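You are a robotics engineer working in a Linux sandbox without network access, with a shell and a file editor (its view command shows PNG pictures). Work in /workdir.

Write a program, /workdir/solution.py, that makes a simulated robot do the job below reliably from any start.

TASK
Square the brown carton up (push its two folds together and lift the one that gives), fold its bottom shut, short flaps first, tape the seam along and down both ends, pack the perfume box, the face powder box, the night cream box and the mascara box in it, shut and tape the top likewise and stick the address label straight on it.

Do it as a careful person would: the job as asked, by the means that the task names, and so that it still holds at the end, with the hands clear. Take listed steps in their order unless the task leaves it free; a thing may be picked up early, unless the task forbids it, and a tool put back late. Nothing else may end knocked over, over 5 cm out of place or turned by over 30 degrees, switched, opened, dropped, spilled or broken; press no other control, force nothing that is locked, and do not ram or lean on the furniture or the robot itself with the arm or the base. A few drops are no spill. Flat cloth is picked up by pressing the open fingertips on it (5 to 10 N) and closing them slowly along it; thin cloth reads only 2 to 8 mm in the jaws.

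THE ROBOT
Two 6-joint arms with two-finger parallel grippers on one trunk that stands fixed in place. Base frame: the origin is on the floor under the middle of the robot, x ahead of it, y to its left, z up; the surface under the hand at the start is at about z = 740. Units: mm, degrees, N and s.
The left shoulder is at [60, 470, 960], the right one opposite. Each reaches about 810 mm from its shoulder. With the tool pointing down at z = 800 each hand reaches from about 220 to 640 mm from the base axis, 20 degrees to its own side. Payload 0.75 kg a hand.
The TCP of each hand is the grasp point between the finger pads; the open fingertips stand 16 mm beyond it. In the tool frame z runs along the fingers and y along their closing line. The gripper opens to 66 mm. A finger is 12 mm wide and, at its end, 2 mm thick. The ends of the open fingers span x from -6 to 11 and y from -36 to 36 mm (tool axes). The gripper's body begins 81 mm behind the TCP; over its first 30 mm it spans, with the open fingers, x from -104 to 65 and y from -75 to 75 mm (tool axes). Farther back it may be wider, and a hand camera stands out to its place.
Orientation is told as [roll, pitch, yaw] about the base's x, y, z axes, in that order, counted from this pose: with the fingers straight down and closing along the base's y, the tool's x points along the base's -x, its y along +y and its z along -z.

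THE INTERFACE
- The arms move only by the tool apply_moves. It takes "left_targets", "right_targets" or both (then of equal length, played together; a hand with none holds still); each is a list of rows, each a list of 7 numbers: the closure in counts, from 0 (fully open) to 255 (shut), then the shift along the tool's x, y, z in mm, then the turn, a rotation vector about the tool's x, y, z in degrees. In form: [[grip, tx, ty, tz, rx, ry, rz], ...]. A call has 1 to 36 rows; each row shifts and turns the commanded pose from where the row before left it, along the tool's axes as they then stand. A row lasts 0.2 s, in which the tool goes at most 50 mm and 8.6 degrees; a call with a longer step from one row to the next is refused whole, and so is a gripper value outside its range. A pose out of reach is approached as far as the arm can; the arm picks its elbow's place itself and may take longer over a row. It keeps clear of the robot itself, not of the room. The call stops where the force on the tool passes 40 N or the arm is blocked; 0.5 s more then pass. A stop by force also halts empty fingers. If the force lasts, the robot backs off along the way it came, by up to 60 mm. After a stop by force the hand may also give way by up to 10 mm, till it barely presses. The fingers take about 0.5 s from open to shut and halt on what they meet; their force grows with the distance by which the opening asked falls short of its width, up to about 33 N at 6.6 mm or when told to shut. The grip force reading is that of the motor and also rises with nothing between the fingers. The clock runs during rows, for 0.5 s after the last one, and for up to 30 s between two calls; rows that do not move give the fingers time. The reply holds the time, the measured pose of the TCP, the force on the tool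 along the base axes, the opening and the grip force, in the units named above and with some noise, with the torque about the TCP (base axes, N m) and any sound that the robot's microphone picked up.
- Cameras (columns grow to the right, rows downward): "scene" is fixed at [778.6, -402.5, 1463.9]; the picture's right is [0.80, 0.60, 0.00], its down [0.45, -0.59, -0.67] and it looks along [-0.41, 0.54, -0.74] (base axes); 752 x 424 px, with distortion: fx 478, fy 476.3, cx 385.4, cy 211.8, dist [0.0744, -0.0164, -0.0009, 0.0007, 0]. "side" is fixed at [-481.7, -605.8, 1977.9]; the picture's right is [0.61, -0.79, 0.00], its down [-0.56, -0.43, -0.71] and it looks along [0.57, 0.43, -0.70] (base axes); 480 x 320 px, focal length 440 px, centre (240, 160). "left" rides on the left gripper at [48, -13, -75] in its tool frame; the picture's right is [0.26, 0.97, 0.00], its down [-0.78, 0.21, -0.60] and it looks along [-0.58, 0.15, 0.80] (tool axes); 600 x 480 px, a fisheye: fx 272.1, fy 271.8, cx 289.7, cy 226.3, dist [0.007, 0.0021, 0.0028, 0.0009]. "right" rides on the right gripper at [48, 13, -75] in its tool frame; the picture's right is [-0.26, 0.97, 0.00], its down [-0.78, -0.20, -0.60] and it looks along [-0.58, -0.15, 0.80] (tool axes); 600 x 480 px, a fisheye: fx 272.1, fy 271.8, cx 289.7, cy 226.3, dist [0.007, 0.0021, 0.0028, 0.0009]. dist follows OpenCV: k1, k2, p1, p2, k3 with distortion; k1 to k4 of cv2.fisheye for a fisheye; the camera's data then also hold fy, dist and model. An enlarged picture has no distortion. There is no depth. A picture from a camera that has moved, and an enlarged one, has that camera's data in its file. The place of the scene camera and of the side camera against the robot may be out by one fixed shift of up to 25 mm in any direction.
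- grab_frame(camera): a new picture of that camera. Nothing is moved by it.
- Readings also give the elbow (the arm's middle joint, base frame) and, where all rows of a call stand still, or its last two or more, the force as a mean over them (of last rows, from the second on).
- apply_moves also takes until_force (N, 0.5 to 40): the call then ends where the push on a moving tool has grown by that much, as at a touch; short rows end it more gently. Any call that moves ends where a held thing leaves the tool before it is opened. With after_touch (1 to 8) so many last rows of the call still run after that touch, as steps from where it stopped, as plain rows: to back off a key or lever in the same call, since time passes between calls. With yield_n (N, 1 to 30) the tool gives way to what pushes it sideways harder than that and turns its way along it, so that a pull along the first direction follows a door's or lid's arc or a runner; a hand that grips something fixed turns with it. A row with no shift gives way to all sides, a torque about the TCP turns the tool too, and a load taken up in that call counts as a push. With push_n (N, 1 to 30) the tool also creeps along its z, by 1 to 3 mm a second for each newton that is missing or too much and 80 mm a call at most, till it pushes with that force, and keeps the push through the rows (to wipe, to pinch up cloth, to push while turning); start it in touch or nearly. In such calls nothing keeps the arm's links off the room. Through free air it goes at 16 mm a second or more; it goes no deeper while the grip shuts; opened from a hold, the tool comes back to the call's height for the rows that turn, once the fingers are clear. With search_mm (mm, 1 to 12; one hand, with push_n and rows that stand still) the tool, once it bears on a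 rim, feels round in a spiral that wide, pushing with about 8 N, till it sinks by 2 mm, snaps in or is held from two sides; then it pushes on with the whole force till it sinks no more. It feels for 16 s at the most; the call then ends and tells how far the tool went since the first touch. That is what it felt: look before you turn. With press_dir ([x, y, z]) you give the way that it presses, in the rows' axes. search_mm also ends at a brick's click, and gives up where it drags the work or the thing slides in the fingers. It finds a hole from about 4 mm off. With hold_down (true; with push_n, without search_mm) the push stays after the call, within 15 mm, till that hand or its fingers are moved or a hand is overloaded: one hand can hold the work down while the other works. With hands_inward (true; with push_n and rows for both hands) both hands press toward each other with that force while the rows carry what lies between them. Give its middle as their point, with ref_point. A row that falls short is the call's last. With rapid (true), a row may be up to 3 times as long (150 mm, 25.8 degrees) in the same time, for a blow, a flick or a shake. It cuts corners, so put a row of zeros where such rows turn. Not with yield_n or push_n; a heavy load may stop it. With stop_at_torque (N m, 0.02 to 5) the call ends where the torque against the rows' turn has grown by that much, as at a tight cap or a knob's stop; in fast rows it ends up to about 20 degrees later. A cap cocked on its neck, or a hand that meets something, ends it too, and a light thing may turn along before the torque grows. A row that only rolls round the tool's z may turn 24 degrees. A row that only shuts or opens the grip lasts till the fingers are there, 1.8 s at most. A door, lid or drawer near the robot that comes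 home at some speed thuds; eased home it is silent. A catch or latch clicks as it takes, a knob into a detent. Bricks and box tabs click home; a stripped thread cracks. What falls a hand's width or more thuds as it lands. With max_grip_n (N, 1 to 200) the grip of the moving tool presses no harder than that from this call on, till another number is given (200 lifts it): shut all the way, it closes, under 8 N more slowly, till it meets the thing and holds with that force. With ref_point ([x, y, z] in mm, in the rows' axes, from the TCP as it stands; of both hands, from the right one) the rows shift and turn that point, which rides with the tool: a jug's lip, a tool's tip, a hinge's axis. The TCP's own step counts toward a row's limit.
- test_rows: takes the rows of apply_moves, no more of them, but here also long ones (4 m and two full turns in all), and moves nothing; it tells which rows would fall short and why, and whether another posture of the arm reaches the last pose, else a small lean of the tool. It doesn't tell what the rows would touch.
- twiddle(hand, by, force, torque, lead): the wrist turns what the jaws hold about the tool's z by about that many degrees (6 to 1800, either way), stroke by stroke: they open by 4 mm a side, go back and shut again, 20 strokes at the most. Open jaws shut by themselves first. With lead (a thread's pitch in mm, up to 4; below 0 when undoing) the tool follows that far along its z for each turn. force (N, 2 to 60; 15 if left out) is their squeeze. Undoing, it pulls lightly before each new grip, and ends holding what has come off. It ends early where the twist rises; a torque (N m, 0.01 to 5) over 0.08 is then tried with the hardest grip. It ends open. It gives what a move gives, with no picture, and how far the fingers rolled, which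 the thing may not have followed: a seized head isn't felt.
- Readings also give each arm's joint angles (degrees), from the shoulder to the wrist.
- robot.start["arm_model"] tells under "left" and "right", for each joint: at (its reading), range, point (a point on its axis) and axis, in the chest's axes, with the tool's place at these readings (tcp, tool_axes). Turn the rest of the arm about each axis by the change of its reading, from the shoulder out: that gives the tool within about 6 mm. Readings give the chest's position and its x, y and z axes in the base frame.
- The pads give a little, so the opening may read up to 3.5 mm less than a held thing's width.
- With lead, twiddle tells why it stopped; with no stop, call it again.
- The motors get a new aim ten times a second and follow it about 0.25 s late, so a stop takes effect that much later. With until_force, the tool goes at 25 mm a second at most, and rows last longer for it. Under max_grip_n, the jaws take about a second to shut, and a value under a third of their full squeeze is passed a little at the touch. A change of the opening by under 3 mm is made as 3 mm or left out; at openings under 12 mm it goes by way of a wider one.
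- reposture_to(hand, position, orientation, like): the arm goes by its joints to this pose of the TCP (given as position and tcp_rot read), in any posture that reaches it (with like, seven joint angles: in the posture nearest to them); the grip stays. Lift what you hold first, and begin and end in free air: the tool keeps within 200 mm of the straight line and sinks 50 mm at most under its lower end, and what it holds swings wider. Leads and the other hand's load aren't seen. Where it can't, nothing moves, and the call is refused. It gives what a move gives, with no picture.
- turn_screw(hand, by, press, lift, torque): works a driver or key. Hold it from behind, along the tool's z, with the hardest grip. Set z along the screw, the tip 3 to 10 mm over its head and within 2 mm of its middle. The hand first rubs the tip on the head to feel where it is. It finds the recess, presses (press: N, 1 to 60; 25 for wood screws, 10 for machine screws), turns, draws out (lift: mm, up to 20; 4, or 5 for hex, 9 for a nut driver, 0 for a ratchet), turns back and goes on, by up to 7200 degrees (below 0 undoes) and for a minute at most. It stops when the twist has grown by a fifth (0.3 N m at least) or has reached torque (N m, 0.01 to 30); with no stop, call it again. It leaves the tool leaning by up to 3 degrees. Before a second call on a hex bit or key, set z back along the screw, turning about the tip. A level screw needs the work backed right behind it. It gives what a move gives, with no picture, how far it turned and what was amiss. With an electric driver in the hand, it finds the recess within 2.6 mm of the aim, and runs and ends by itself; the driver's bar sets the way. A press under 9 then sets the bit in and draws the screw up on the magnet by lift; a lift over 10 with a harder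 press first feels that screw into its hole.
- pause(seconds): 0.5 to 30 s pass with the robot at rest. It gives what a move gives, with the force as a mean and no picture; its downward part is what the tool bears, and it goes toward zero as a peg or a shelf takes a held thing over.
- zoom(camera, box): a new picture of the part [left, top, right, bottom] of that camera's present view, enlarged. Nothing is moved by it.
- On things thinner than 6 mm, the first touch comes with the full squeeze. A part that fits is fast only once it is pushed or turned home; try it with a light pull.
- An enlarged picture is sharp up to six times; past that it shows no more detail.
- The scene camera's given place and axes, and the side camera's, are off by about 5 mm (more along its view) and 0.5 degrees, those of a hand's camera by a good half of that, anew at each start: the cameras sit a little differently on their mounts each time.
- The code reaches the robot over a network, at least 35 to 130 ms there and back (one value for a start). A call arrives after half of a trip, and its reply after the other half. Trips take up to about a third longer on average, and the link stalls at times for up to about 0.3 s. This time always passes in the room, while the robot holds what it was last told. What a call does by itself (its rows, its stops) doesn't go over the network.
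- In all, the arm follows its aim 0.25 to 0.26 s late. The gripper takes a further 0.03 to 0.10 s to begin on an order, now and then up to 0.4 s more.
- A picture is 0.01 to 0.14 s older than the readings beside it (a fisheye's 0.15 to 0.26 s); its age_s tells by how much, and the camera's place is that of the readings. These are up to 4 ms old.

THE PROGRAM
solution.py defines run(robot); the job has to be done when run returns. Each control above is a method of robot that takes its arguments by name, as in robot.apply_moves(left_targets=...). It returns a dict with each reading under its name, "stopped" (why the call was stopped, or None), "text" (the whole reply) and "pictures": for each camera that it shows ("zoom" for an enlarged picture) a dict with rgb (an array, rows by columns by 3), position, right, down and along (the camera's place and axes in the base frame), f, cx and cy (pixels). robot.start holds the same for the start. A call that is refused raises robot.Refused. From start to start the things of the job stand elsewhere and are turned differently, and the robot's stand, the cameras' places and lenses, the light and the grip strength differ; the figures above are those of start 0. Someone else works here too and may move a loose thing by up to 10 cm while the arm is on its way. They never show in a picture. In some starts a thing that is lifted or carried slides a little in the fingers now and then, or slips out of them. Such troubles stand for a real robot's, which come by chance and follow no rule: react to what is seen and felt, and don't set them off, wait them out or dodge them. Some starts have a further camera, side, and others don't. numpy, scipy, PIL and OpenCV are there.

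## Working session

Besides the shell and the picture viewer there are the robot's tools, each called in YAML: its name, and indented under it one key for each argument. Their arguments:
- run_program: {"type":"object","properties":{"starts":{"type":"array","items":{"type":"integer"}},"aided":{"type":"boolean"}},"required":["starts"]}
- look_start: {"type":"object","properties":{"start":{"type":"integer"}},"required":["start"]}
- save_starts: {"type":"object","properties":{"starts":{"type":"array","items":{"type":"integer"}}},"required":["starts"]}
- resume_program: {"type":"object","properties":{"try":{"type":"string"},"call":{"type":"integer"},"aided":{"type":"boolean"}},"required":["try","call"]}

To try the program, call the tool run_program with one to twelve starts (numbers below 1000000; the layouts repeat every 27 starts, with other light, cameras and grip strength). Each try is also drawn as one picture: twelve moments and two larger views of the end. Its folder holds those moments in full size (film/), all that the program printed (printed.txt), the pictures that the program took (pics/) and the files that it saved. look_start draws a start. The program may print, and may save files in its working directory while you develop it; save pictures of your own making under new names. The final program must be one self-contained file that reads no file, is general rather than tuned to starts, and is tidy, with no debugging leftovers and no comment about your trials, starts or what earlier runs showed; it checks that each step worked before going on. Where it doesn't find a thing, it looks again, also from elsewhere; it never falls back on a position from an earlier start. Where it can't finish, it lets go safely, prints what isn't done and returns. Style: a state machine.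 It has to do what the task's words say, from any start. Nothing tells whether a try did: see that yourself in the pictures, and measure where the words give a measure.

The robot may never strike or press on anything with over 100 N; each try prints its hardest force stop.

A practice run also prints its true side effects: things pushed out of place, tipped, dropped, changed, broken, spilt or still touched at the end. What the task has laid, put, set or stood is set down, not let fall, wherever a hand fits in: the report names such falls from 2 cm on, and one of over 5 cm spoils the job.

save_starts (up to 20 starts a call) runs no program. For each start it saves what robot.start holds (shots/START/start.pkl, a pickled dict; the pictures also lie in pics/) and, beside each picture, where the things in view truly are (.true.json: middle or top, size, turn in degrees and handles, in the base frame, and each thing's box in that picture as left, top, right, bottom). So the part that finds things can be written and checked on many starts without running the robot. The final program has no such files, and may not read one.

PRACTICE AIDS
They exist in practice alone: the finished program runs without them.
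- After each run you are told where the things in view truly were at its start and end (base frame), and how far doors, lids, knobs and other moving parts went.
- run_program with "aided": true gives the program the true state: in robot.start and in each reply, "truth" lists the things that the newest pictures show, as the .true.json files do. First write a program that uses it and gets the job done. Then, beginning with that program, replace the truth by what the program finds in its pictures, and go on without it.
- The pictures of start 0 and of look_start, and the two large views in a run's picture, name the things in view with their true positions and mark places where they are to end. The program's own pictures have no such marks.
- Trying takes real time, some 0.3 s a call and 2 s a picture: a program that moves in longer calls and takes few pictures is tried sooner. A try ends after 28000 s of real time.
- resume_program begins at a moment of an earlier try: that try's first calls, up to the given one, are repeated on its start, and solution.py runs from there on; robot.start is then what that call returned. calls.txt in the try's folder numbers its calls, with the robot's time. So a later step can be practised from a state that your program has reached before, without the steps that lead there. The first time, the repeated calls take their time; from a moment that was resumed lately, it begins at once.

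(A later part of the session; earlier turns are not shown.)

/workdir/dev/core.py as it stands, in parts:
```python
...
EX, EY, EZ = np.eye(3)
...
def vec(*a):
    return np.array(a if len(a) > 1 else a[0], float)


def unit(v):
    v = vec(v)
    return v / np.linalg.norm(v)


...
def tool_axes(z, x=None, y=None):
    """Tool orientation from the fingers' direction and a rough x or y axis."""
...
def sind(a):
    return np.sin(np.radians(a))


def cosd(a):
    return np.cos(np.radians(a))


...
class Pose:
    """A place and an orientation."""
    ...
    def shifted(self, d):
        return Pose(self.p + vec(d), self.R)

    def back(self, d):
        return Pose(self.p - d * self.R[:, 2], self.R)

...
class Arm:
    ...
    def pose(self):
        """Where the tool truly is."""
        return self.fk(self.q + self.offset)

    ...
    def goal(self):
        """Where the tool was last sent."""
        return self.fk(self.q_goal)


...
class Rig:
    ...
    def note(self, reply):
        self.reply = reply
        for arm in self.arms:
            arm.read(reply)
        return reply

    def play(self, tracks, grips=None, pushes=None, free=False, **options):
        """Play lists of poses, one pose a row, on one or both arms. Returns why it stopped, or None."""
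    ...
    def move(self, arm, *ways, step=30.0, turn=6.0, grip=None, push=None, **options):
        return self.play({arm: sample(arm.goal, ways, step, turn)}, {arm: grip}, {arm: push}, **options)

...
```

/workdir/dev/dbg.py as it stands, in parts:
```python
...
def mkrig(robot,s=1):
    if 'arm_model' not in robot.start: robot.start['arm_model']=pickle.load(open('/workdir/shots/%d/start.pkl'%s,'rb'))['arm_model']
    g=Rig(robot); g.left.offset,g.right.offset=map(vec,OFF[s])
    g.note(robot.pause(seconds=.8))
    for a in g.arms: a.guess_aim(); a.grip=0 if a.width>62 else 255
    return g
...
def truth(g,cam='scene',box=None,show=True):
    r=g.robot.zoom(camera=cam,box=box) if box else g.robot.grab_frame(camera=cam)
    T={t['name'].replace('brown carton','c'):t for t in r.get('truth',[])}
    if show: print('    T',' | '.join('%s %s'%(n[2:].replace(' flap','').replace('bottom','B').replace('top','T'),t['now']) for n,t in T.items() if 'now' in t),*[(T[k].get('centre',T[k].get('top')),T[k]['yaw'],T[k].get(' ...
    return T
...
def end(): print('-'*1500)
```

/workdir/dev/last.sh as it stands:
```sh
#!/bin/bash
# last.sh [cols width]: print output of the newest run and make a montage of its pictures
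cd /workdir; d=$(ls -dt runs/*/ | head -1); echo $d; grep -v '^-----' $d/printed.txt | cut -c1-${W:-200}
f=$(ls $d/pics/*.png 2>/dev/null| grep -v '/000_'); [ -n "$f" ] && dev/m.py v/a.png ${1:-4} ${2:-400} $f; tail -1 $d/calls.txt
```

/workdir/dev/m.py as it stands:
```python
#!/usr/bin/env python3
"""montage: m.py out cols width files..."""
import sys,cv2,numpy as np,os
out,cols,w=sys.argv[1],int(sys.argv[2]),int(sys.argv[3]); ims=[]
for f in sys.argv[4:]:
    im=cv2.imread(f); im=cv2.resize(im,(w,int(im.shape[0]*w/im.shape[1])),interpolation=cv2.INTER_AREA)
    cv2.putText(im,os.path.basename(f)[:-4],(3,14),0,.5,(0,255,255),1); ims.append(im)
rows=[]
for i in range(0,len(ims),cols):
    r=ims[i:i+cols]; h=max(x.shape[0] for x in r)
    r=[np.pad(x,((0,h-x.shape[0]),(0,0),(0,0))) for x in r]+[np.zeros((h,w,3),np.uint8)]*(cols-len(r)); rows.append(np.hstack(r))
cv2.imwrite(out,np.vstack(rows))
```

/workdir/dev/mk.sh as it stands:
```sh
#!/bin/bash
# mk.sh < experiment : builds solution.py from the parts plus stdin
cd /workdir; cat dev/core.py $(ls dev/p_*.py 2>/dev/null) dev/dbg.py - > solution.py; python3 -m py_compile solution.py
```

```bash
cd /workdir && W=260 dev/last.sh 3 500
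```

```text
runs/014_start1/
['stopped', 'text', 'time_s', 'left_position', 'left_tcp_rot', 'left_contact_force', 'left_moment', 'left_width', 'left_grasp_force', 'left_joint angles', 'left_elbow', 'right_position', 'right_tcp_rot', 'right_contact_force', 'right_moment', 'right_width', 'r
[ 396.1 -129.3  757.6] [395.6 204.8 748.2]
    T right wall 7.7 | left wall 7.7 | back wall 172.3 | left B 0.0 | right B 0.0 | right T -0.0 | left T 0.0 | back B 0.0 | back T 0.0 | front B 0.1 ([358.0, 109.0, 814.0], -90.0, None)
r 139.09118548367616 [397.   9. 743.]
6.0205894557767365
12 20 None [ 0.3  0.3 -0.2] [3.1 3.7 9.5] [-2.1 22.8  6.4] [  2.7 -17.6   2.4]
    T left wall 17.5 | right wall 17.5 | back wall 162.5 | left B 0.0 | right B 0.0 | left T 0.0 | right T -0.0 | back B 0.0 | back T 0.0 | front B 0.1 ([358.0, 108.0, 814.0], -90.0, None)
20 12 None [ 0.2 -0.  -0.1] [ 2.1  6.4 11.6] [ 0.  13.   7.6] [ 6.1 -6.2  0.4]
    T left wall 26.5 | right wall 26.5 | back wall 153.5 | left B 0.0 | left T 0.0 | right B 0.0 | right T -0.0 | back B 0.0 | back T 0.0 | front B 0.1 ([358.0, 108.0, 814.0], -90.0, None)
30 8 None [ 0.2 -0.2  0. ] [-0.4  7.9 10.8] [1.1 9.3 7.5] [ 5.8 -1.6  0.4]
    T left wall 36.0 | right wall 36.0 | left B 0.0 | back wall 144.0 | left T 0.0 | right B 0.0 | right T -0.0 | back B 0.0 | back T 0.0 | front B 0.2 ([357.0, 107.0, 814.0], -90.0, None)
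45 6 None [ 0.1 -0.4  0.1] [-4.2 10.2 10.2] [-1.2  8.5  7.9] [ 0.3 -1.5 -1.6]
    T left wall 51.1 | right wall 51.1 | left B 0.0 | left T 0.0 | back wall 128.9 | right B -0.0 | right T -0.0 | back B 0.0 | front B 0.2 ([397.0, 107.0, 743.0], -90.0, 1) ([356.0, 107.0, 815.0], -90.0, None)
60 5 None [-0.  -0.5  0.1] [-4.1  9.  10.9] [-0.5  7.3  6.3] [ 1.2 -0.8 -1. ]
    T left wall 63.7 | right wall 63.7 | left B 0.0 | left T 0.0 | back wall 116.3 | right B -0.0 | right T -0.0 | back B 0.0 | front B 0.2 ([397.0, 106.0, 745.0], -90.0, 2) ([356.0, 107.0, 816.0], -90.0, None)
75 3 None [ 0.  -0.3  0. ] [-4.   6.6 11.8] [1.7 3.9 5.5] [-4.5 -7.7  0.3]
    T left wall 76.0 | right wall 76.0 | left B 0.0 | left T 0.0 | back wall 104.0 | right B -0.0 | right T -0.0 | back B 0.0 | front B 0.2 ([398.0, 106.0, 748.0], -90.0, 2) ([357.0, 108.0, 819.0], -90.0, None)
90 2 None [ 0.4 -0.5  0.4] [ 11.1 -10.1   8. ] [ 0.5  7.4 11.3] [ -4.8 -15.1   0.7]
    T left wall 85.0 | right wall 85.0 | left B 0.0 | left T 0.0 | back wall 95.0 | right T -0.0 | right B -0.0 | back T 0.0 | front B 0.3 ([396.0, 103.0, 745.0], -90.0, 2) ([357.0, 106.0, 817.0], -90.0, None)
100 1 None [3.  2.9 0.5] [10.1 -7.9 10. ] [1.1 7.4 6.3] [ -4.2 -13.7   0.1]
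    T left wall 94.4 | right wall 94.4 | left B 2.5 | left T 0.0 | right T -0.0 | back wall 85.6 | right B -0.0 | back T 0.0 | front B 0.3 ([394.0, 106.0, 745.0], -92.0, 2) ([354.0, 109.0, 817.0], -92.0, None)
54 54.4 s zoom
```

View /workdir/v/a.png

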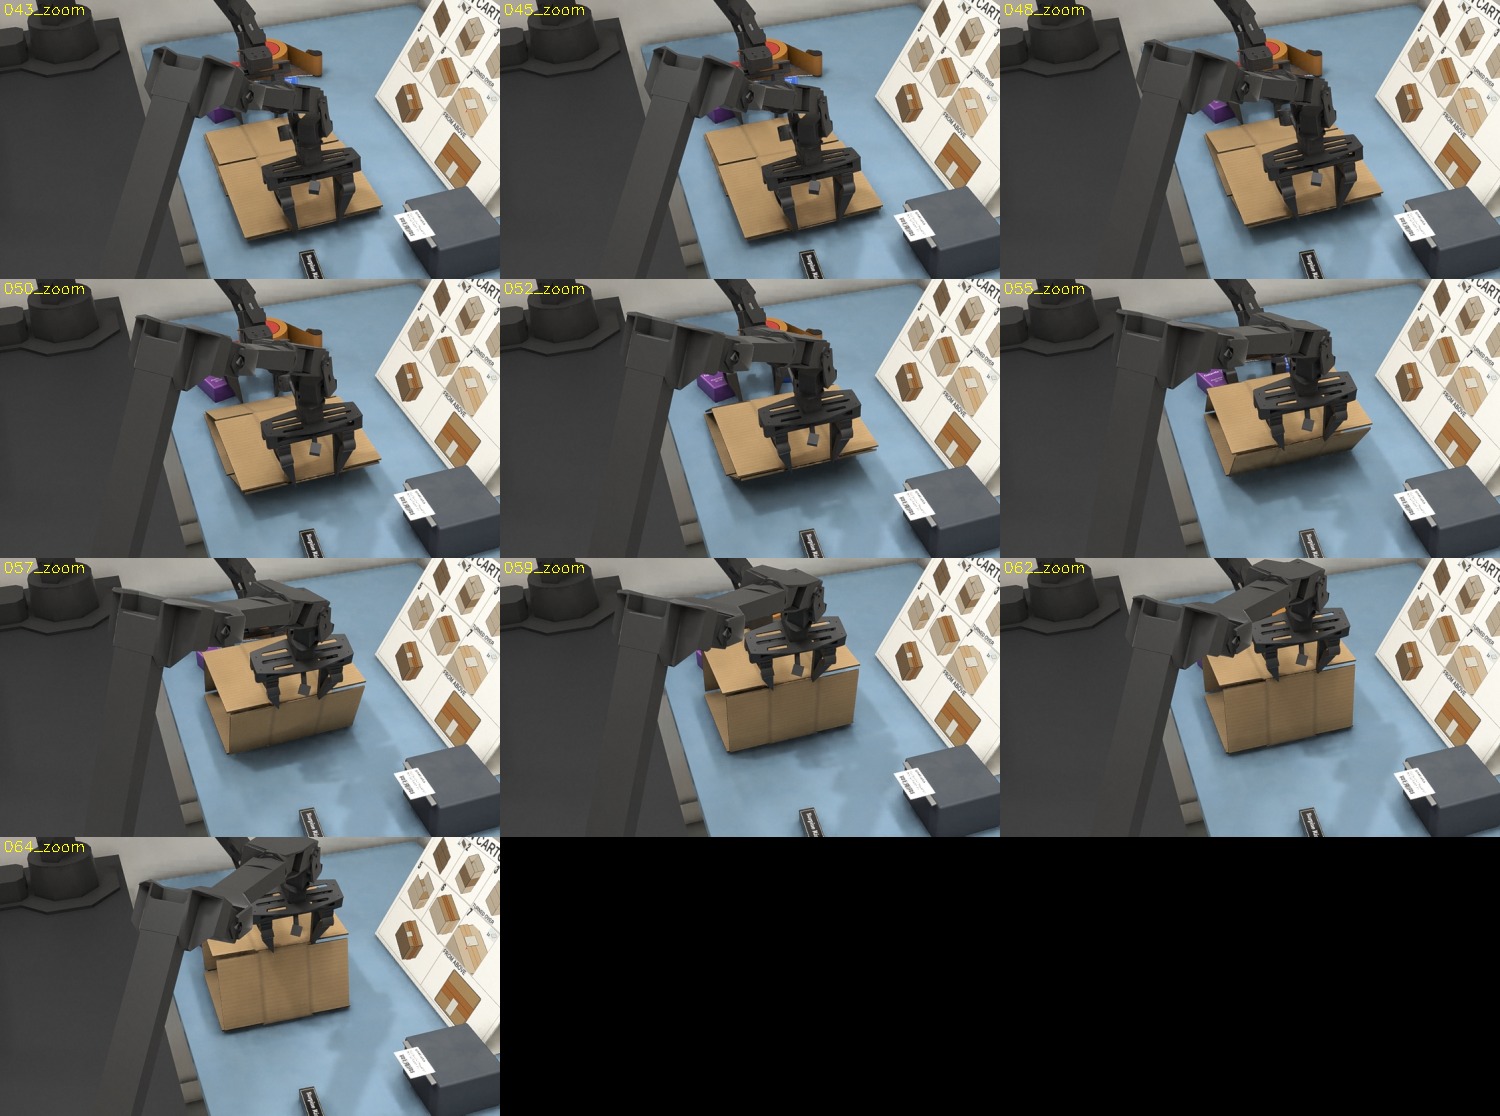

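```bash
cd /workdir && dev/mk.sh <<'E'
def run(robot):
    g=mkrig(robot); L,R=g.arms
    box=[170,110,470,330]
    def tr(y,z,t): return Pose((395,y,z),tool_axes((0,sind(t),-cosd(t)),y=(-1,0,0)))@Pose((6,0,-16))
    c=vec(392,7,745); r=139
    def arc(a,r=139): return tr(c[1]-r*cosd(a+0),c[2]+r*sind(a+0),18)
    for a in (90,80,70,60,50,40):
        s=g.move(R,arc(a,125),step=5); print(a,s,R.force); T=truth(g,'scene',box)
    g.note(robot.pause(seconds=10)); T=truth(g,'scene',box)
    end()
E
```

```text
(no output)
```

resume_program:
  try: "014_start1"
  call: 54
  aided: true

```text
start 1: the program ran to its end; ended at 77 s after 15 calls; force stops 0; side effects: pc carton left is still touched; pc carton back is still touched; pc carton left bottom is still touched; picture: runs/015_start1/film.png
truly, at the start (base frame, mm): perfume box middle [323.0, 280.0, 757.0], turned 13.0 degrees; brown carton inside top [355.0, 105.0, 813.0], turned -90.0 degrees; face powder box middle [459.0, -317.0, 752.0], turned -10.0 degrees; night cream box middle [473.0, 291.0, 758.0], turned 164.0 degrees; mascara box middle [359.0, -225.0, 751.0], turned 175.0 degrees; address label middle [513.0, -240.0, 815.0], turned -90.0 degrees; brown carton left bottom flap middle [318.0, 135.0, 748.0], turned to 0.0 degrees (shut 90.0, open 0.0); brown carton front bottom flap middle [314.0, 105.0, 742.0], turned to 0.0 degrees (shut 90.0, open 0.0); brown carton left wall middle [395.0, 135.0, 748.0], turned to 2.0 degrees (shut 90.0, open 0.0); brown carton back bottom flap middle [314.0, -35.0, 751.0], turned to 0.0 degrees (shut 90.0, open 0.0); brown carton right bottom flap middle [318.0, -65.0, 744.0], turned to -0.0 degrees (shut 90.0, open 0.0); brown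 carton left top flap middle [472.0, 135.0, 748.0], turned to 0.0 degrees (shut 90.0, open 0.0); brown carton front top flap middle [476.0, 105.0, 742.0], turned to 0.0 degrees (shut 90.0, open 0.0); brown carton back wall middle [395.0, -35.0, 751.0], turned to 178.0 degrees (shut 90.0, open 0.0); brown carton right wall middle [395.0, -65.0, 744.0], turned to 2.0 degrees (shut 90.0, open 0.0); brown carton back top flap middle [476.0, -35.0, 751.0], turned to 0.0 degrees (shut 90.0, open 0.0)
truly, at the end (base frame, mm): brown carton middle [386.0, 98.0, 745.0], turned -93.0 degrees; perfume box middle [323.0, 286.0, 757.0], turned 15.0 degrees; brown carton inside top [347.0, 102.0, 817.0], turned -93.0 degrees; face powder box middle [459.0, -317.0, 752.0], turned -10.0 degrees; night cream box middle [473.0, 291.0, 758.0], turned 164.0 degrees; mascara box middle [359.0, -225.0, 751.0], turned 175.0 degrees; address label middle [513.0, -240.0, 815.0], turned -90.0 degrees; brown carton left wall middle [392.0, 207.0, 813.0], turned to 93.6 degrees (shut 90.0, open 0.0); brown carton left bottom flap middle [314.0, 210.0, 813.0], turned to 1.6 degrees (shut 90.0, open 0.0); brown carton left top flap middle [469.0, 203.0, 813.0], turned to 0.0 degrees (shut 90.0, open 0.0); brown carton right wall middle [382.0, 3.0, 820.0], turned to 93.6 degrees (shut 90.0, open 0.0); brown carton right top flap middle [459.0, 0.0, 819.0], turned to 0.4 degrees (shut 90.0, open 0.0); brown carton right bottom flap middle [304.0, 7.0, 819.0], turned to -0.0 degrees (shut 90.0, open 0.0); brown carton front bottom flap middle [305.0, 102.0, 745.0], turned to 0.3 degrees (shut 90.0, open 0.0); brown carton front top flap middle [468.0, 94.0, 745.0], turned to 0.0 degrees (shut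 90.0, open 0.0); brown carton back wall middle [387.0, 112.0, 888.0], turned to 86.4 degrees (shut 90.0, open 0.0)
truly, parts that move: brown carton left bottom flap turns from 90 (shut) to 0 (open) degrees: 0 at the start, 0 to 2.5 on the way, 1.6 at the end; brown carton front bottom flap turns from 90 (shut) to 0 (open) degrees: 0 at the start, 0 to 0.3 on the way, 0.3 at the end; brown carton left wall turns from 90 (shut) to 0 (open) degrees: 2 at the start, 2 to 95.4 on the way, 93.6 at the end; brown carton back bottom flap turns from 90 (shut) to 0 (open) degrees: 0 at the start, 0 to 0 on the way, 0 at the end; brown carton right bottom flap turns from 90 (shut) to 0 (open) degrees: -0 at the start, -0 to -0 on the way, -0 at the end; brown carton left top flap turns from 90 (shut) to 0 (open) degrees: 0 at the start, 0 to 0 on the way, 0 at the end; brown carton front top flap turns from 90 (shut) to 0 (open) degrees: 0 at the start, 0 to 0.1 on the way, 0 at the end; brown carton back wall turns from 90 (shut) to 0 (open) degrees: 178 at the start, 84.6 to 178 on the way, 86.4 at the end
 | back wall 86.4 ([386.0, 99.0, 745.0], -93.0, 2) ([346.0, 103.0, 816.0], -93.0, None)
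60 None [ 3.9  5.6 -1.6]
    T left wall 93.6 | right wall 93.6 | left B 1.7 | left T 0.0 | right T 0.4 | right B -0.0 | front B 0.3 | front T 0.0 | back wall 86.4 ([386.0, 99.0, 745.0], -93.0, 2) ([346.0, 103.0, 816.0], -93.0, None)
50 None [ 3.9  4.9 -1.1]
    T left wall 93.6 | right wall 93.6 | left B 1.7 | left T 0.0 | right T 0.4 | right B -0.0 | front B 0.3 | front T 0.0 | back wall 86.4 ([386.0, 99.0, 745.0], -93.0, 2) ([346.0, 103.0, 816.0], -93.0, None)
40 None [ 5.2  5.  -2. ]
    T left wall 93.6 | left B 1.7 | left T 0.0 | right wall 93.6 | right T 0.4 | right B -0.0 | front B 0.3 | front T 0.0 | back wall 86.4 ([386.0, 99.0, 745.0], -93.0, 2) ([346.0, 103.0, 816.0], -93.0, None)
    T left wall 93.6 | left B 1.6 | left T 0.0 | right wall 93.6 | right T 0.4 | right B -0.0 | front B 0.3 | front T 0.0 | back wall 86.4 ([386.0, 98.0, 745.0], -93.0, 2) ([347.0, 102.0, 817.0], -93.0, None)
-------------------------------------------------------------------------------------------------------------------------------------------------------------------------------------------------------------------------------------------------------------------------------------------------------------------------------------------------------------------------------------------------------------------------------------------------------------------------------------------------------------------------------------------------------------------------------------------------------------------------------------------------------------------------------------------------------------------------------------------------------------------------------------------------------------------------------------------------------------------------------------------------------------------------------------------------------------------------------------------------------------------------------------------------------------------------------------------------------------------------------------------------------------------------------------------------------------------------------------------------------------------------------------------------------------------------------------------------------------------------------------------------------------------------------------------------------------------------------------------------------------------------------------------------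-----------
```

```bash
cd /workdir && W=160 dev/last.sh 4 400
```

```text
runs/015_start1/
90 None [ 7.8  9.3 11.2]
    T left wall 95.4 | right wall 95.4 | left B 2.4 | left T 0.0 | right T -0.0 | back wall 84.6 | right B -0.0 | back T 0.0 | front B 0.3 ([386.0, 99.0, 742.0]
80 None [ 4.8  6.8 -1.4]
    T left wall 93.6 | right wall 93.6 | right T 0.4 | left B 1.7 | left T 0.0 | right B -0.0 | back wall 86.4 | front B 0.3 | front T 0.1 ([386.0, 99.0, 745.0]
70 None [ 5.9  5.2 -1.3]
    T left wall 93.6 | right wall 93.6 | left B 1.7 | left T 0.0 | right T 0.4 | right B -0.0 | front B 0.3 | front T 0.1 | back wall 86.4 ([386.0, 99.0, 745.0]
60 None [ 3.9  5.6 -1.6]
    T left wall 93.6 | right wall 93.6 | left B 1.7 | left T 0.0 | right T 0.4 | right B -0.0 | front B 0.3 | front T 0.0 | back wall 86.4 ([386.0, 99.0, 745.0]
50 None [ 3.9  4.9 -1.1]
    T left wall 93.6 | right wall 93.6 | left B 1.7 | left T 0.0 | right T 0.4 | right B -0.0 | front B 0.3 | front T 0.0 | back wall 86.4 ([386.0, 99.0, 745.0]
40 None [ 5.2  5.  -2. ]
    T left wall 93.6 | left B 1.7 | left T 0.0 | right wall 93.6 | right T 0.4 | right B -0.0 | front B 0.3 | front T 0.0 | back wall 86.4 ([386.0, 99.0, 745.0]
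    T left wall 93.6 | left B 1.6 | left T 0.0 | right wall 93.6 | right T 0.4 | right B -0.0 | front B 0.3 | front T 0.0 | back wall 86.4 ([386.0, 98.0, 745.0]
69 77.0 s zoom
```

```bash
cd /workdir
cat >> dev/dbg.py <<'E'
CP={'left wall':(101.7,0,0),'right wall':(-101.7,0,0),'back wall':(0,71.7,0)}
CV={'left bottom flap':(100,0,-42),'right bottom flap':(-100,0,-42),'left top flap':(100,0,42),'right top flap':(-100,0,42),
    'front bottom flap':(0,-70,-46),'back bottom flap':(0,70,-46),'front top flap':(0,-70,46),'back top flap':(0,70,46)}
def cpose(T):
    A=[];B=[]
    for k,p in CP.items():
        if 'c '+k in T: A.append(p);B.append(T['c '+k]['centre'])
    for k,p in CV.items():
        if 'c '+k in T: A.append(p);B.append(T['c '+k]['pivot'])
    if 'c' in T: A.append((0,-71.7,0));B.append(T['c']['centre'])
    A=vec(A);B=vec(B); R=Rotation.align_vectors(B-B.mean(0),A-A.mean(0))[0].as_matrix()
    return Pose(B.mean(0)-R@A.mean(0),R)
def flaps(T): return ' '.join('%s=%s'%(''.join(w[0] for w in n.split()[1:3]),t['now']) for n,t in sorted(T.items()) if 'now' in t)
E
dev/mk.sh <<'E'
def run(robot):
    g=mkrig(robot); L,R=g.arms
    box=[170,110,470,330]
    g.move(L,L.goal.shifted((0,15,20)),L.goal.shifted((0,40,200)),free=True)
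    T=truth(g,'scene',box,0); C=cpose(T); print(C,flaps(T))
    print({k:(t['pivot'],t['centre']) for k,t in T.items() if 'pivot' in t})
    Rd=tool_axes((0,.35,-1),x=(1,0,0))
    Rd=tool_axes((0,.35,-1),y=(-1,0,0))
    def tip(p): return Pose(p,Rd).back(16)
    def fl(a,r=50,off=9): return tip(C@(-30,70-r*sind(a)+off*cosd(a),-46-r*cosd(a)-off*sind(a)))
    g.move(R,R.goal.shifted((0,-20,120)),fl(0,off=30),grip=255,free=True)
    for a in (0,15,30,45,-10,60,75,-10,90,100,-10):
        a0=globals().get('a0',0)
        if a<0: g.move(R,fl(a0,r=85,off=30),fl(0,r=60,off=30),step=15)
        else: g.move(R,*[fl(x) for x in np.linspace(a-15,a,3)],step=10); globals()['a0']=a
        T=truth(g,'scene',box,0); print(a,cpose(T),flaps(T),R.force)
    g.note(robot.pause(seconds=20));T=truth(g,'scene',box,0); print(flaps(T))
    end()
E
```

```text
(no output)
```

resume_program:
  try: "015_start1"
  call: 69
  aided: true

```text
start 1: the program ran to its end; ended at 126 s after 28 calls; force stops 0; side effects: none; picture: runs/016_start1/film.png
truly, at the start (base frame, mm): perfume box middle [323.0, 280.0, 757.0], turned 13.0 degrees; brown carton inside top [355.0, 105.0, 813.0], turned -90.0 degrees; face powder box middle [459.0, -317.0, 752.0], turned -10.0 degrees; night cream box middle [473.0, 291.0, 758.0], turned 164.0 degrees; mascara box middle [359.0, -225.0, 751.0], turned 175.0 degrees; address label middle [513.0, -240.0, 815.0], turned -90.0 degrees; brown carton left bottom flap middle [318.0, 135.0, 748.0], turned to 0.0 degrees (shut 90.0, open 0.0); brown carton front bottom flap middle [314.0, 105.0, 742.0], turned to 0.0 degrees (shut 90.0, open 0.0); brown carton left wall middle [395.0, 135.0, 748.0], turned to 2.0 degrees (shut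 90.0, open 0.0); brown carton back bottom flap middle [314.0, -35.0, 751.0], turned to 0.0 degrees (shut 90.0, open 0.0); brown carton right bottom flap middle [318.0, -65.0, 744.0], turned to -0.0 degrees (shut 90.0, open 0.0); brown carton left top flap middle [472.0, 135.0, 748.0], turned to 0.0 degrees (shut 90.0, open 0.0); brown carton front top flap middle [476.0, 105.0, 742.0], turned to 0.0 degrees (shut 90.0, open 0.0); brown carton back wall middle [395.0, -35.0, 751.0], turned to 178.0 degrees (shut 90.0, open 0.0); brown carton right wall middle [395.0, -65.0, 744.0], turned to 2.0 degrees (shut 90.0, open 0.0); brown carton back top flap middle [476.0, -35.0, 751.0], turned to 0.0 degrees (shut 90.0, open 0.0)
truly, at the end (base frame, mm): brown carton middle [378.0, 116.0, 742.0], turned -109.0 degrees; perfume box middle [323.0, 288.0, 757.0], turned 15.0 degrees; brown carton inside top [340.0, 129.0, 813.0], turned -109.0 degrees; face powder box middle [459.0, -317.0, 752.0], turned -10.0 degrees; night cream box middle [473.0, 291.0, 758.0], turned 164.0 degrees; mascara box middle [359.0, -225.0, 751.0], turned 175.0 degrees; address label middle [513.0, -240.0, 815.0], turned -90.0 degrees; brown carton back bottom flap middle [259.0, 17.0, 792.0], turned to 0.5 degrees (shut 90.0, open 0.0); brown carton back wall middle [336.0, -9.0, 792.0], turned to 160.6 degrees (shut 90.0, open 0.0); brown carton right bottom flap middle [251.0, -17.0, 765.0], turned to -0.0 degrees (shut 90.0, open 0.0); brown carton right wall middle [325.0, -42.0, 765.0], turned to 19.4 degrees (shut 90.0, open 0.0); brown carton back top flap middle [413.0, -35.0, 792.0], turned to 0.0 degrees (shut 90.0, open 0.0); brown carton right top flap middle [398.0, -67.0,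 765.0], turned to 0.4 degrees (shut 90.0, open 0.0); brown carton front bottom flap middle [301.0, 142.0, 742.0], turned to 0.2 degrees (shut 90.0, open 0.0); brown carton left wall middle [389.0, 149.0, 769.0], turned to 19.4 degrees (shut 90.0, open 0.0); brown carton left bottom flap middle [316.0, 173.0, 768.0], turned to 0.6 degrees (shut 90.0, open 0.0)
truly, parts that move: brown carton left bottom flap turns from 90 (shut) to 0 (open) degrees: 0 at the start, 0 to 2.5 on the way, 0.6 at the end; brown carton front bottom flap turns from 90 (shut) to 0 (open) degrees: 0 at the start, 0 to 0.3 on the way, 0.2 at the end; brown carton left wall turns from 90 (shut) to 0 (open) degrees: 2 at the start, 2 to 95.4 on the way, 19.4 at the end; brown carton back bottom flap turns from 90 (shut) to 0 (open) degrees: 0 at the start, 0 to 0.5 on the way, 0.5 at the end; brown carton right bottom flap turns from 90 (shut) to 0 (open) degrees: -0 at the start, -0 to -0 on the way, -0 at the end; brown carton left top flap turns from 90 (shut) to 0 (open) degrees: 0 at the start, 0 to 0 on the way, 0 at the end; brown carton front top flap turns from 90 (shut) to 0 (open) degrees: 0 at the start, 0 to 0.1 on the way, 0 at the end; brown carton back wall turns from 90 (shut) to 0 (open) degrees: 178 at the start, 84.6 to 178 on the way, 160.6 at the end
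0.0 rt=0.4 rw=30.8 [ 0.2  0.7 -2.9]
60 [372.3  48.3 783. ] z[ 98. -19.   6.] y[-13. -36.  93.] bb=0.5 bt=0.0 bw=149.2 fb=0.3 ft=0.0 lb=1.4 lw=30.8 rb=-0.0 rt=0.4 rw=30.8 [-2.6 -4.9  1.3]
75 [379.1  51.4 780.9] z[ 98. -19.   6.] y[-13. -37.  92.] bb=0.5 bt=0.0 bw=151.5 fb=0.3 ft=0.0 lb=1.4 lw=28.5 rb=-0.0 rt=0.4 rw=28.5 [-3.  -5.6  0.4]
-10 [360.7  48.2 771.1] z[ 94. -34.  -2.] y[-10. -34.  94.] bb=0.5 bt=0.0 bw=156.5 fb=0.3 lb=0.8 lw=23.5 rb=-0.0 rt=0.4 rw=23.5 [ 2.9  2.7 -1.9]
90 [361.3  52.3 775.4] z[ 95. -31.   7.] y[-19. -37.  91.] bb=0.5 bt=0.0 bw=156.5 fb=0.3 ft=0.0 lb=0.8 lw=23.5 rb=-0.0 rt=0.4 rw=23.5 [-3.7 -4.8  0.6]
100 [361.3  52.3 775.4] z[ 95. -31.   7.] y[-19. -37.  91.] bb=0.5 bt=0.0 bw=156.5 fb=0.3 ft=0.0 lb=0.8 lw=23.5 rb=-0.0 rt=0.4 rw=23.5 [-3.3 -5.4 -0.2]
-10 [355.7  48.4 766.3] z[ 93. -36.  -3.] y[-11. -36.  93.] bb=0.5 bt=0.0 bw=160.6 fb=0.2 lb=0.6 lw=19.4 rb=-0.0 rt=0.4 rw=19.4 [ 3.4  5.1 -1.7]
bb=0.5 bt=0.0 bw=160.6 fb=0.2 lb=0.6 lw=19.4 rb=-0.0 rt=0.4 rw=19.4
---------------------------------------------------------------------------------------------------------------------------------------------------------------------------------------------------------------------------------------------------------------------------------------------------------------------------------------------------------------------------------------------------------------------------------------------------------------------------------------------------------------------------------------------------------------------------------------------------------------------------------------------------------------------------------------------------------------------------------------------------------------------------------------------------------------------------------------------------------------------------------------------------------------------------------------------------------------------------------------------------------------------------------------------------------------------------------------------------------------------------------------------------------------------------------------------------------------------------------------------------------------------------------------------------------------------------------------------------------------------------------------------------------------------------------------------------------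---------------------------------------------------------------------------------------------------
```

```bash
cd /workdir && W=900 dev/last.sh 5 320
```

```text
runs/016_start1/
[385.8  54.7 795.7] z[100.  -1.   2.] y[ -2. -20.  98.] bb=0.0 bt=0.0 bw=130.5 ft=0.0 lb=1.4 lt=0.0 lw=49.5 rb=-0.0 rt=0.4 rw=49.5
{'c right wall': ([384.0, 3.0, 743.0], [383.0, -44.0, 796.0]), 'c right top flap': ([424.0, -45.0, 796.0], [460.0, -46.0, 796.0]), 'c right bottom flap': ([341.0, -42.0, 796.0], [305.0, -41.0, 796.0]), 'c back wall': ([381.0, -88.0, 850.0], [384.0, 12.0, 852.0]), 'c back top flap': ([430.0, 11.0, 852.0], [466.0, 10.0, 852.0]), 'c back bottom flap': ([339.0, 14.0, 852.0], [303.0, 15.0, 852.0]), 'c left wall': ([388.0, 112.0, 850.0], [389.0, 159.0, 798.0]), 'c left top flap': ([431.0, 158.0, 798.0], [466.0, 156.0, 798.0]), 'c left bottom flap': ([347.0, 160.0, 798.0], [312.0, 161.0, 798.0]), 'c front top flap': ([433.0, 101.0, 742.0], [469.0, 100.0, 742.0])}
0 [384.8  51.7 792.2] z[100.  -6.  -3.] y[  2. -22.  98.] bb=0.0 bt=0.0 bw=134.2 fb=0.2 lb=1.4 lt=0.0 lw=45.8 rb=-0.0 rt=0.4 rw=45.8 [-0.1  0.   1.2]
15 [384.8  51.7 792.2] z[100.  -6.  -3.] y[  2. -22.  98.] bb=0.0 bt=0.0 bw=134.2 fb=0.2 lb=1.4 lt=0.0 lw=45.8 rb=-0.0 rt=0.4 rw=45.8 [ 0.5 -0.2  1.8]
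30 [386.6  51.  791.2] z[100.  -9.   0.] y[ -3. -27.  96.] bb=0.3 bt=0.0 bw=137.9 fb=0.2 lb=1.4 lw=42.1 rb=-0.0 rt=0.4 rw=42.1 [-1.9 -4.8  0.7]
45 [390.5  52.9 783.1] z[ 99. -11.  -4.] y[  1. -26.  97.] bb=0.5 bt=0.0 bw=143.7 fb=0.2 lb=1.4 lt=0.0 lw=36.3 rb=-0.0 rt=0.4 rw=36.3 [-1.6 -4.5  1.6]
-10 [372.2  44.3 779.6] z[ 97. -23.  -0.] y[ -7. -31.  95.] bb=0.5 bt=0.0 bw=149.2 fb=0.3 lb=1.4 lw=30.8 rb=-0.0 rt=0.4 rw=30.8 [ 0.2  0.7 -2.9]
60 [372.3  48.3 783. ] z[ 98. -19.   6.] y[-13. -36.  93.] bb=0.5 bt=0.0 bw=149.2 fb=0.3 ft=0.0 lb=1.4 lw=30.8 rb=-0.0 rt=0.4 rw=30.8 [-2.6 -4.9  1.3]
75 [379.1  51.4 780.9] z[ 98. -19.   6.] y[-13. -37.  92.] bb=0.5 bt=0.0 bw=151.5 fb=0.3 ft=0.0 lb=1.4 lw=28.5 rb=-0.0 rt=0.4 rw=28.5 [-3.  -5.6  0.4]
-10 [360.7  48.2 771.1] z[ 94. -34.  -2.] y[-10. -34.  94.] bb=0.5 bt=0.0 bw=156.5 fb=0.3 lb=0.8 lw=23.5 rb=-0.0 rt=0.4 rw=23.5 [ 2.9  2.7 -1.9]
90 [361.3  52.3 775.4] z[ 95. -31.   7.] y[-19. -37.  91.] bb=0.5 bt=0.0 bw=156.5 fb=0.3 ft=0.0 lb=0.8 lw=23.5 rb=-0.0 rt=0.4 rw=23.5 [-3.7 -4.8  0.6]
100 [361.3  52.3 775.4] z[ 95. -31.   7.] y[-19. -37.  91.] bb=0.5 bt=0.0 bw=156.5 fb=0.3 ft=0.0 lb=0.8 lw=23.5 rb=-0.0 rt=0.4 rw=23.5 [-3.3 -5.4 -0.2]
-10 [355.7  48.4 766.3] z[ 93. -36.  -3.] y[-11. -36.  93.] bb=0.5 bt=0.0 bw=160.6 fb=0.2 lb=0.6 lw=19.4 rb=-0.0 rt=0.4 rw=19.4 [ 3.4  5.1 -1.7]
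bb=0.5 bt=0.0 bw=160.6 fb=0.2 lb=0.6 lw=19.4 rb=-0.0 rt=0.4 rw=19.4
97 125.8 s zoom
```

View /workdir/v/a.png

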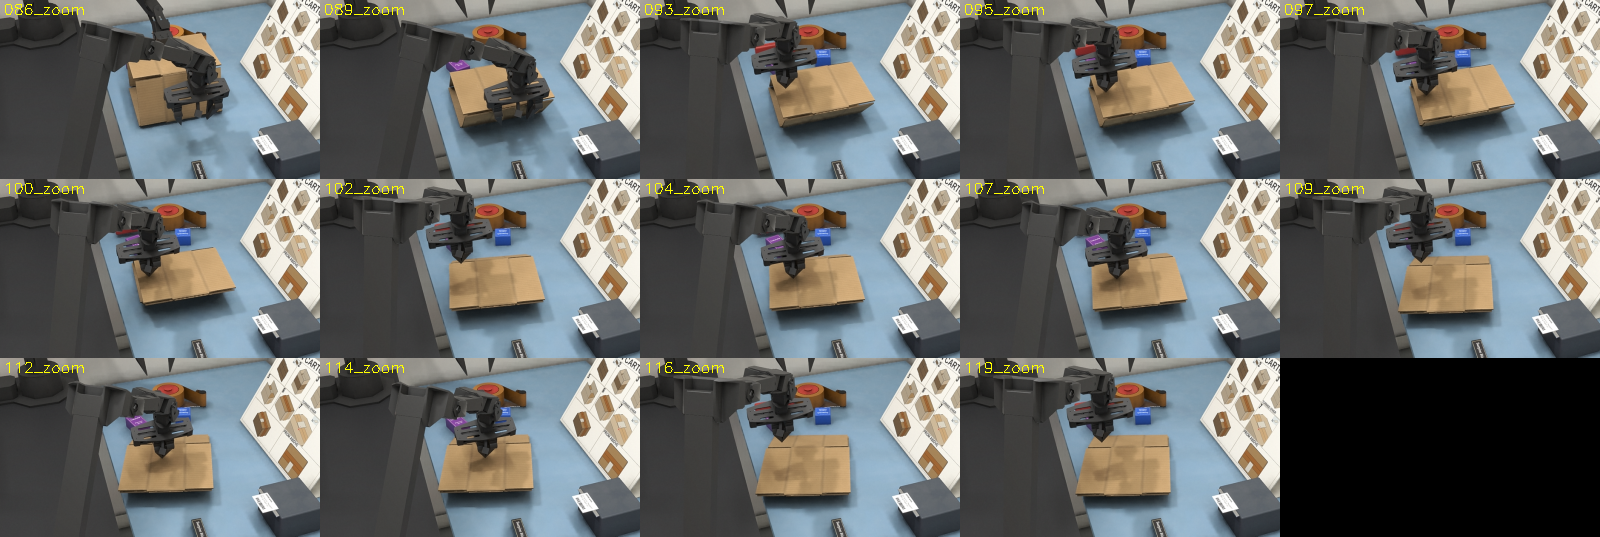

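```bash
cd /workdir
dev/mk.sh <<'E'
def run(robot):
    g=mkrig(robot); L,R=g.arms
    box=[170,110,470,330]
    def tr(y,z,t): return Pose((395,y,z),tool_axes((0,sind(t),-cosd(t)),y=(-1,0,0)))@Pose((6,0,-16))
    g.move(L,L.goal.shifted((0,20,10)),L.goal.shifted((0,30,190)),free=True)
    g.move(R,tr(0,872,18),step=6)
    T=truth(g,'scene',box,0); print(flaps(T),T['c back wall'])
    c=vec(T['c back wall']['centre'])
    l=Pose(c+(0,50,2),tool_axes((0,-sind(15),-cosd(15)),y=(1,0,0)))@Pose((0,0,-16))
    g.move(L,l.shifted((0,0,25)),free=True); g.move(L,l,step=5); g.play({L:[l]*3},pushes={L:((0,0,-10),(0,0,16))})
    g.move(R,R.goal.shifted((0,-60,10)),grip=255,free=True)
    T=truth(g,'scene',box,0); C=cpose(T); print(C,flaps(T))
    def fl(a,r=55,off=7): 
        return Pose(C@(-100+r*sind(a)-off*cosd(a),0,42+r*cosd(a)+off*sind(a)),tool_axes((-.3*max(a,0)/90,.85,-.45),y=(-1,0,0))).back(14)
    g.move(R,fl(0,off=50),fl(0,off=20),free=True)
    a0=0
    for a in (0,15,30,0,45,60,15,90,30,110,30):
        g.move(R,*[fl(x) for x in np.linspace(a0,a,9)[1:]],step=10); a0=a
        T=truth(g,'scene',box,0); print(a,cpose(T).p,flaps(T),R.force,R.pose.p-R.goal.p)
    g.note(robot.pause(seconds=20));T=truth(g,'scene',box,0); print(flaps(T))
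    end()
E
```

```text
(no output)
```

resume_program:
  try: "014_start1"
  call: 50
  aided: true

```text
start 1: the program crashed; ended at 77 s after 20 calls; force stops 1, the hardest at 45 N; side effects: none; picture: runs/017_start1/film.png
truly, at the start (base frame, mm): perfume box middle [323.0, 280.0, 757.0], turned 13.0 degrees; brown carton inside top [355.0, 105.0, 813.0], turned -90.0 degrees; face powder box middle [459.0, -317.0, 752.0], turned -10.0 degrees; night cream box middle [473.0, 291.0, 758.0], turned 164.0 degrees; mascara box middle [359.0, -225.0, 751.0], turned 175.0 degrees; address label middle [513.0, -240.0, 815.0], turned -90.0 degrees; brown carton left bottom flap middle [318.0, 135.0, 748.0], turned to 0.0 degrees (shut 90.0, open 0.0); brown carton front bottom flap middle [314.0, 105.0, 742.0], turned to 0.0 degrees (shut 90.0, open 0.0); brown carton left wall middle [395.0, 135.0, 748.0], turned to 2.0 degrees (shut 90.0, open 0.0); brown carton back bottom flap middle [314.0, -35.0, 751.0], turned to 0.0 degrees (shut 90.0, open 0.0); brown carton right bottom flap middle [318.0, -65.0, 744.0], turned to -0.0 degrees (shut 90.0, open 0.0); brown carton left top flap middle [472.0, 135.0, 748.0], turned to 0.0 degrees (shut 90.0, open 0.0); brown carton front top flap middle [476.0, 105.0, 742.0], turned to 0.0 degrees (shut 90.0, open 0.0); brown carton back wall middle [395.0, -35.0, 751.0], turned to 178.0 degrees (shut 90.0, open 0.0); brown carton right wall middle [395.0, -65.0, 744.0], turned to 2.0 degrees (shut 90.0, open 0.0); brown carton back top flap middle [476.0, -35.0, 751.0], turned to 0.0 degrees (shut 90.0, open 0.0)
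truly, at the end (base frame, mm): brown carton middle [398.0, 177.0, 762.0], turned -83.0 degrees; perfume box middle [322.0, 288.0, 757.0], turned 16.0 degrees; brown carton inside top [360.0, 158.0, 832.0], turned -83.0 degrees; face powder box middle [459.0, -317.0, 752.0], turned -10.0 degrees; night cream box middle [473.0, 291.0, 758.0], turned 164.0 degrees; mascara box middle [359.0, -225.0, 751.0], turned 175.0 degrees; address label middle [513.0, -240.0, 815.0], turned -90.0 degrees; brown carton right top flap middle [493.0, 34.0, 786.0], turned to 0.0 degrees (shut 90.0, open 0.0); brown carton back wall middle [411.0, 69.0, 854.0], turned to 129.0 degrees (shut 90.0, open 0.0); brown carton right wall middle [416.0, 24.0, 787.0], turned to 51.0 degrees (shut 90.0, open 0.0); brown carton back bottom flap middle [330.0, 59.0, 854.0], turned to 0.0 degrees (shut 90.0, open 0.0); brown carton back top flap middle [491.0, 78.0, 854.0], turned to 0.0 degrees (shut 90.0, open 0.0); brown carton left wall middle [392.0, 221.0, 830.0], turned to 51.0 degrees (shut 90.0, open 0.0); brown carton left bottom flap middle [316.0, 212.0, 830.0], turned to 0.0 degrees (shut 90.0, open 0.0); brown carton right bottom flap middle [339.0, 16.0, 787.0], turned to 1.1 degrees (shut 90.0, open 0.0); brown carton front top flap middle [479.0, 186.0, 763.0], turned to 0.8 degrees (shut 90.0, open 0.0)
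truly, parts that move: brown carton left bottom flap turns from 90 (shut) to 0 (open) degrees: 0 at the start, 0 to 0 on the way, 0 at the end; brown carton front bottom flap turns from 90 (shut) to 0 (open) degrees: 0 at the start, 0 to 0.9 on the way, 0.9 at the end; brown carton left wall turns from 90 (shut) to 0 (open) degrees: 2 at the start, 2 to 108.5 on the way, 51 at the end; brown carton back bottom flap turns from 90 (shut) to 0 (open) degrees: 0 at the start, 0 to 0 on the way, 0 at the end; brown carton right bottom flap turns from 90 (shut) to 0 (open) degrees: -0 at the start, -0 to 1.3 on the way, 1.1 at the end; brown carton left top flap turns from 90 (shut) to 0 (open) degrees: 0 at the start, 0 to 0 on the way, 0 at the end; brown carton front top flap turns from 90 (shut) to 0 (open) degrees: 0 at the start, 0 to 0.8 on the way, 0.8 at the end; brown carton back wall turns from 90 (shut) to 0 (open) degrees: 178 at the start, 71.5 to 178 on the way, 129 at the end
bb=0.0 bt=0.0 bw=96.9 lb=0.0 lt=0.0 lw=83.1 rb=0.2 rt=-0.0 rw=83.1 {'name': 'brown carton back wall', 'centre': [379.0, 61.0, 924.0], 'moves': 'turns', 'axis': [-0.94, 0.1, -0.32], 'pivot': [397.0, -4.0, 851.0], 'now': 96.9, 'shut_open': [90.0, 0.0]}
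[403.9 106.7 799.2] z[100.   8.   0.] y[  3. -35.  93.] bb=0.0 bt=0.0 bw=133.1 lb=0.0 lt=0.0 lw=46.9 rb=1.1 rt=0.0 rw=46.9
0 [403.5 111.5 805.3] bb=0.0 bt=0.0 bw=131.8 ft=0.8 lb=0.0 lw=48.2 rb=1.1 rt=0.0 rw=48.2 [-5.4 -3.6  2.5] [4.9 1.3 4.2]
15 [404.3 118.  810.3] bb=0.0 bt=0.0 bw=127.1 ft=0.8 lb=0.0 lw=52.9 rb=1.1 rt=0.0 rw=52.9 [-6.3 -4.8  2.5] [4.4 1.3 5.5]
30 [403.2 125.6 814.4] bb=0.0 bt=0.0 bw=123.0 ft=0.8 lb=0.0 lw=57.0 rb=1.1 rt=0.0 rw=57.0 [-1.1 -1.4  1.9] [5.6 1.6 6.2]
0 [404.6 119.4 808.3] bb=0.0 bt=0.0 bw=129.0 ft=0.8 lb=0.0 lw=51.0 rb=1.1 rt=0.0 rw=51.0 [ 6.8  4.3 -4.9] [ 0.7  2.7 -1.6]
Traceback (most recent call last):
  File "solution.py", line 325, in run
    g.move(R,*[fl(x) for x in np.linspace(a0,a,9)[1:]],step=10); a0=a
    ~~~~~~^^^^^^^^^^^^^^^^^^^^^^^^^^^^^^^^^^^^^^^^^^^^^^^^^^^^^
  File "solution.py", line 260, in move
    return self.play({arm: sample(arm.goal, ways, step, turn)}, {arm: grip}, {arm: push}, **options)
           ~~~~~~~~~^^^^^^^^^^^^^^^^^^^^^^^^^^^^^^^^^^^^^^^^^^^^^^^^^^^^^^^^^^^^^^^^^^^^^^^^^^^^^^^^
  File "solution.py", line 244, in play
    rows = {arm: arm.rows(padded(track), padded((grips or {}).get(arm)), padded((pushes or {}).get(arm)))
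                 ~~~~~~~~^^^^^^^^^^^^^^^^^^^^^^^^^^^^^^^^^^^^^^^^^^^^^^^^^^^^^^^^^^^^^^^^^^^^^^^^^^^^^^^^
  File "solution.py", line 178, in rows
    raise Trouble("the %s arm does not reach %s" % (self.name, goal.p.round()))
<run_path>.Trouble: the right arm does not reach [497.  40. 782.]
```

```bash
cd /workdir && W=300 dev/last.sh 5 320
```

```text
runs/017_start1/
bb=0.0 bt=0.0 bw=96.9 lb=0.0 lt=0.0 lw=83.1 rb=0.2 rt=-0.0 rw=83.1 {'name': 'brown carton back wall', 'centre': [379.0, 61.0, 924.0], 'moves': 'turns', 'axis': [-0.94, 0.1, -0.32], 'pivot': [397.0, -4.0, 851.0], 'now': 96.9, 'shut_open': [90.0, 0.0]}
[403.9 106.7 799.2] z[100.   8.   0.] y[  3. -35.  93.] bb=0.0 bt=0.0 bw=133.1 lb=0.0 lt=0.0 lw=46.9 rb=1.1 rt=0.0 rw=46.9
0 [403.5 111.5 805.3] bb=0.0 bt=0.0 bw=131.8 ft=0.8 lb=0.0 lw=48.2 rb=1.1 rt=0.0 rw=48.2 [-5.4 -3.6  2.5] [4.9 1.3 4.2]
15 [404.3 118.  810.3] bb=0.0 bt=0.0 bw=127.1 ft=0.8 lb=0.0 lw=52.9 rb=1.1 rt=0.0 rw=52.9 [-6.3 -4.8  2.5] [4.4 1.3 5.5]
30 [403.2 125.6 814.4] bb=0.0 bt=0.0 bw=123.0 ft=0.8 lb=0.0 lw=57.0 rb=1.1 rt=0.0 rw=57.0 [-1.1 -1.4  1.9] [5.6 1.6 6.2]
0 [404.6 119.4 808.3] bb=0.0 bt=0.0 bw=129.0 ft=0.8 lb=0.0 lw=51.0 rb=1.1 rt=0.0 rw=51.0 [ 6.8  4.3 -4.9] [ 0.7  2.7 -1.6]
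Traceback (most recent call last):
  File "solution.py", line 325, in run
    g.move(R,*[fl(x) for x in np.linspace(a0,a,9)[1:]],step=10); a0=a
    ~~~~~~^^^^^^^^^^^^^^^^^^^^^^^^^^^^^^^^^^^^^^^^^^^^^^^^^^^^^
  File "solution.py", line 260, in move
    return self.play({arm: sample(arm.goal, ways, step, turn)}, {arm: grip}, {arm: push}, **options)
           ~~~~~~~~~^^^^^^^^^^^^^^^^^^^^^^^^^^^^^^^^^^^^^^^^^^^^^^^^^^^^^^^^^^^^^^^^^^^^^^^^^^^^^^^^
  File "solution.py", line 244, in play
    rows = {arm: arm.rows(padded(track), padded((grips or {}).get(arm)), padded((pushes or {}).get(arm)))
                 ~~~~~~~~^^^^^^^^^^^^^^^^^^^^^^^^^^^^^^^^^^^^^^^^^^^^^^^^^^^^^^^^^^^^^^^^^^^^^^^^^^^^^^^^
  File "solution.py", line 178, in rows
    raise Trouble("the %s arm does not reach %s" % (self.name, goal.p.round()))
<run_path>.Trouble: the right arm does not reach [497.  40. 782.]
70 77.3 s zoom
```

View /workdir/v/a.png

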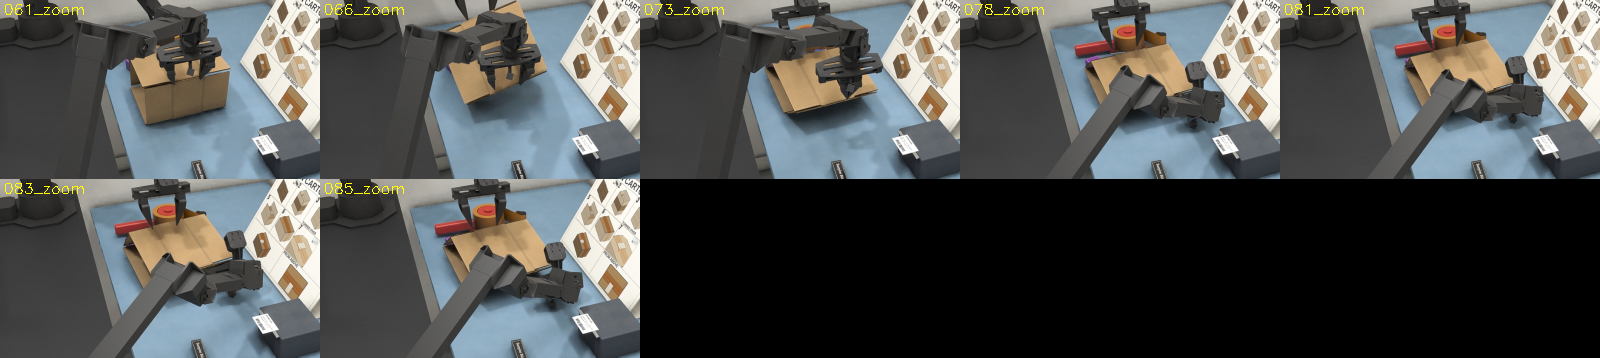

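```bash
cd /workdir && dev/mk.sh <<'E'
def run(robot):
    g=mkrig(robot); L,R=g.arms
    c=robot.start['pictures']['scene']; cp=vec(c['position']); print(cp)
    P=vec(450,-250,980); d=unit(P-cp); z=unit(-EZ-d*(d@-EZ)); print(d,z)
    out=[]
    for k,(Rm,grip) in enumerate(((tool_axes(z,y=-d),0),(tool_axes(z,x=d),0),(tool_axes(z,x=d),255),(tool_axes(z,y=d),255))):
        try: g.move(R,Pose(P,Rm),grip=grip,free=True); g.move(R,Pose(P,Rm),free=True)
        except Trouble as e: print(e); continue
        q=R.pose@(0,0,-70)-cp; u=c['cx']+c['f']*(q@c['right'])/(q@c['along']); v=c['cy']+c['f']*(q@c['down'])/(q@c['along'])
        r=robot.zoom(camera='scene',box=[int(max(0,u-130)),int(max(0,v-130)),int(min(752,u+130)),int(min(424,v+130))]); out.append((r['pictures']['zoom'],R.pose.p,R.pose.R)); print(R.pose,u,v)
    pickle.dump(out,open('hand.pkl','wb'))
    end()
E
```

```text
(no output)
```

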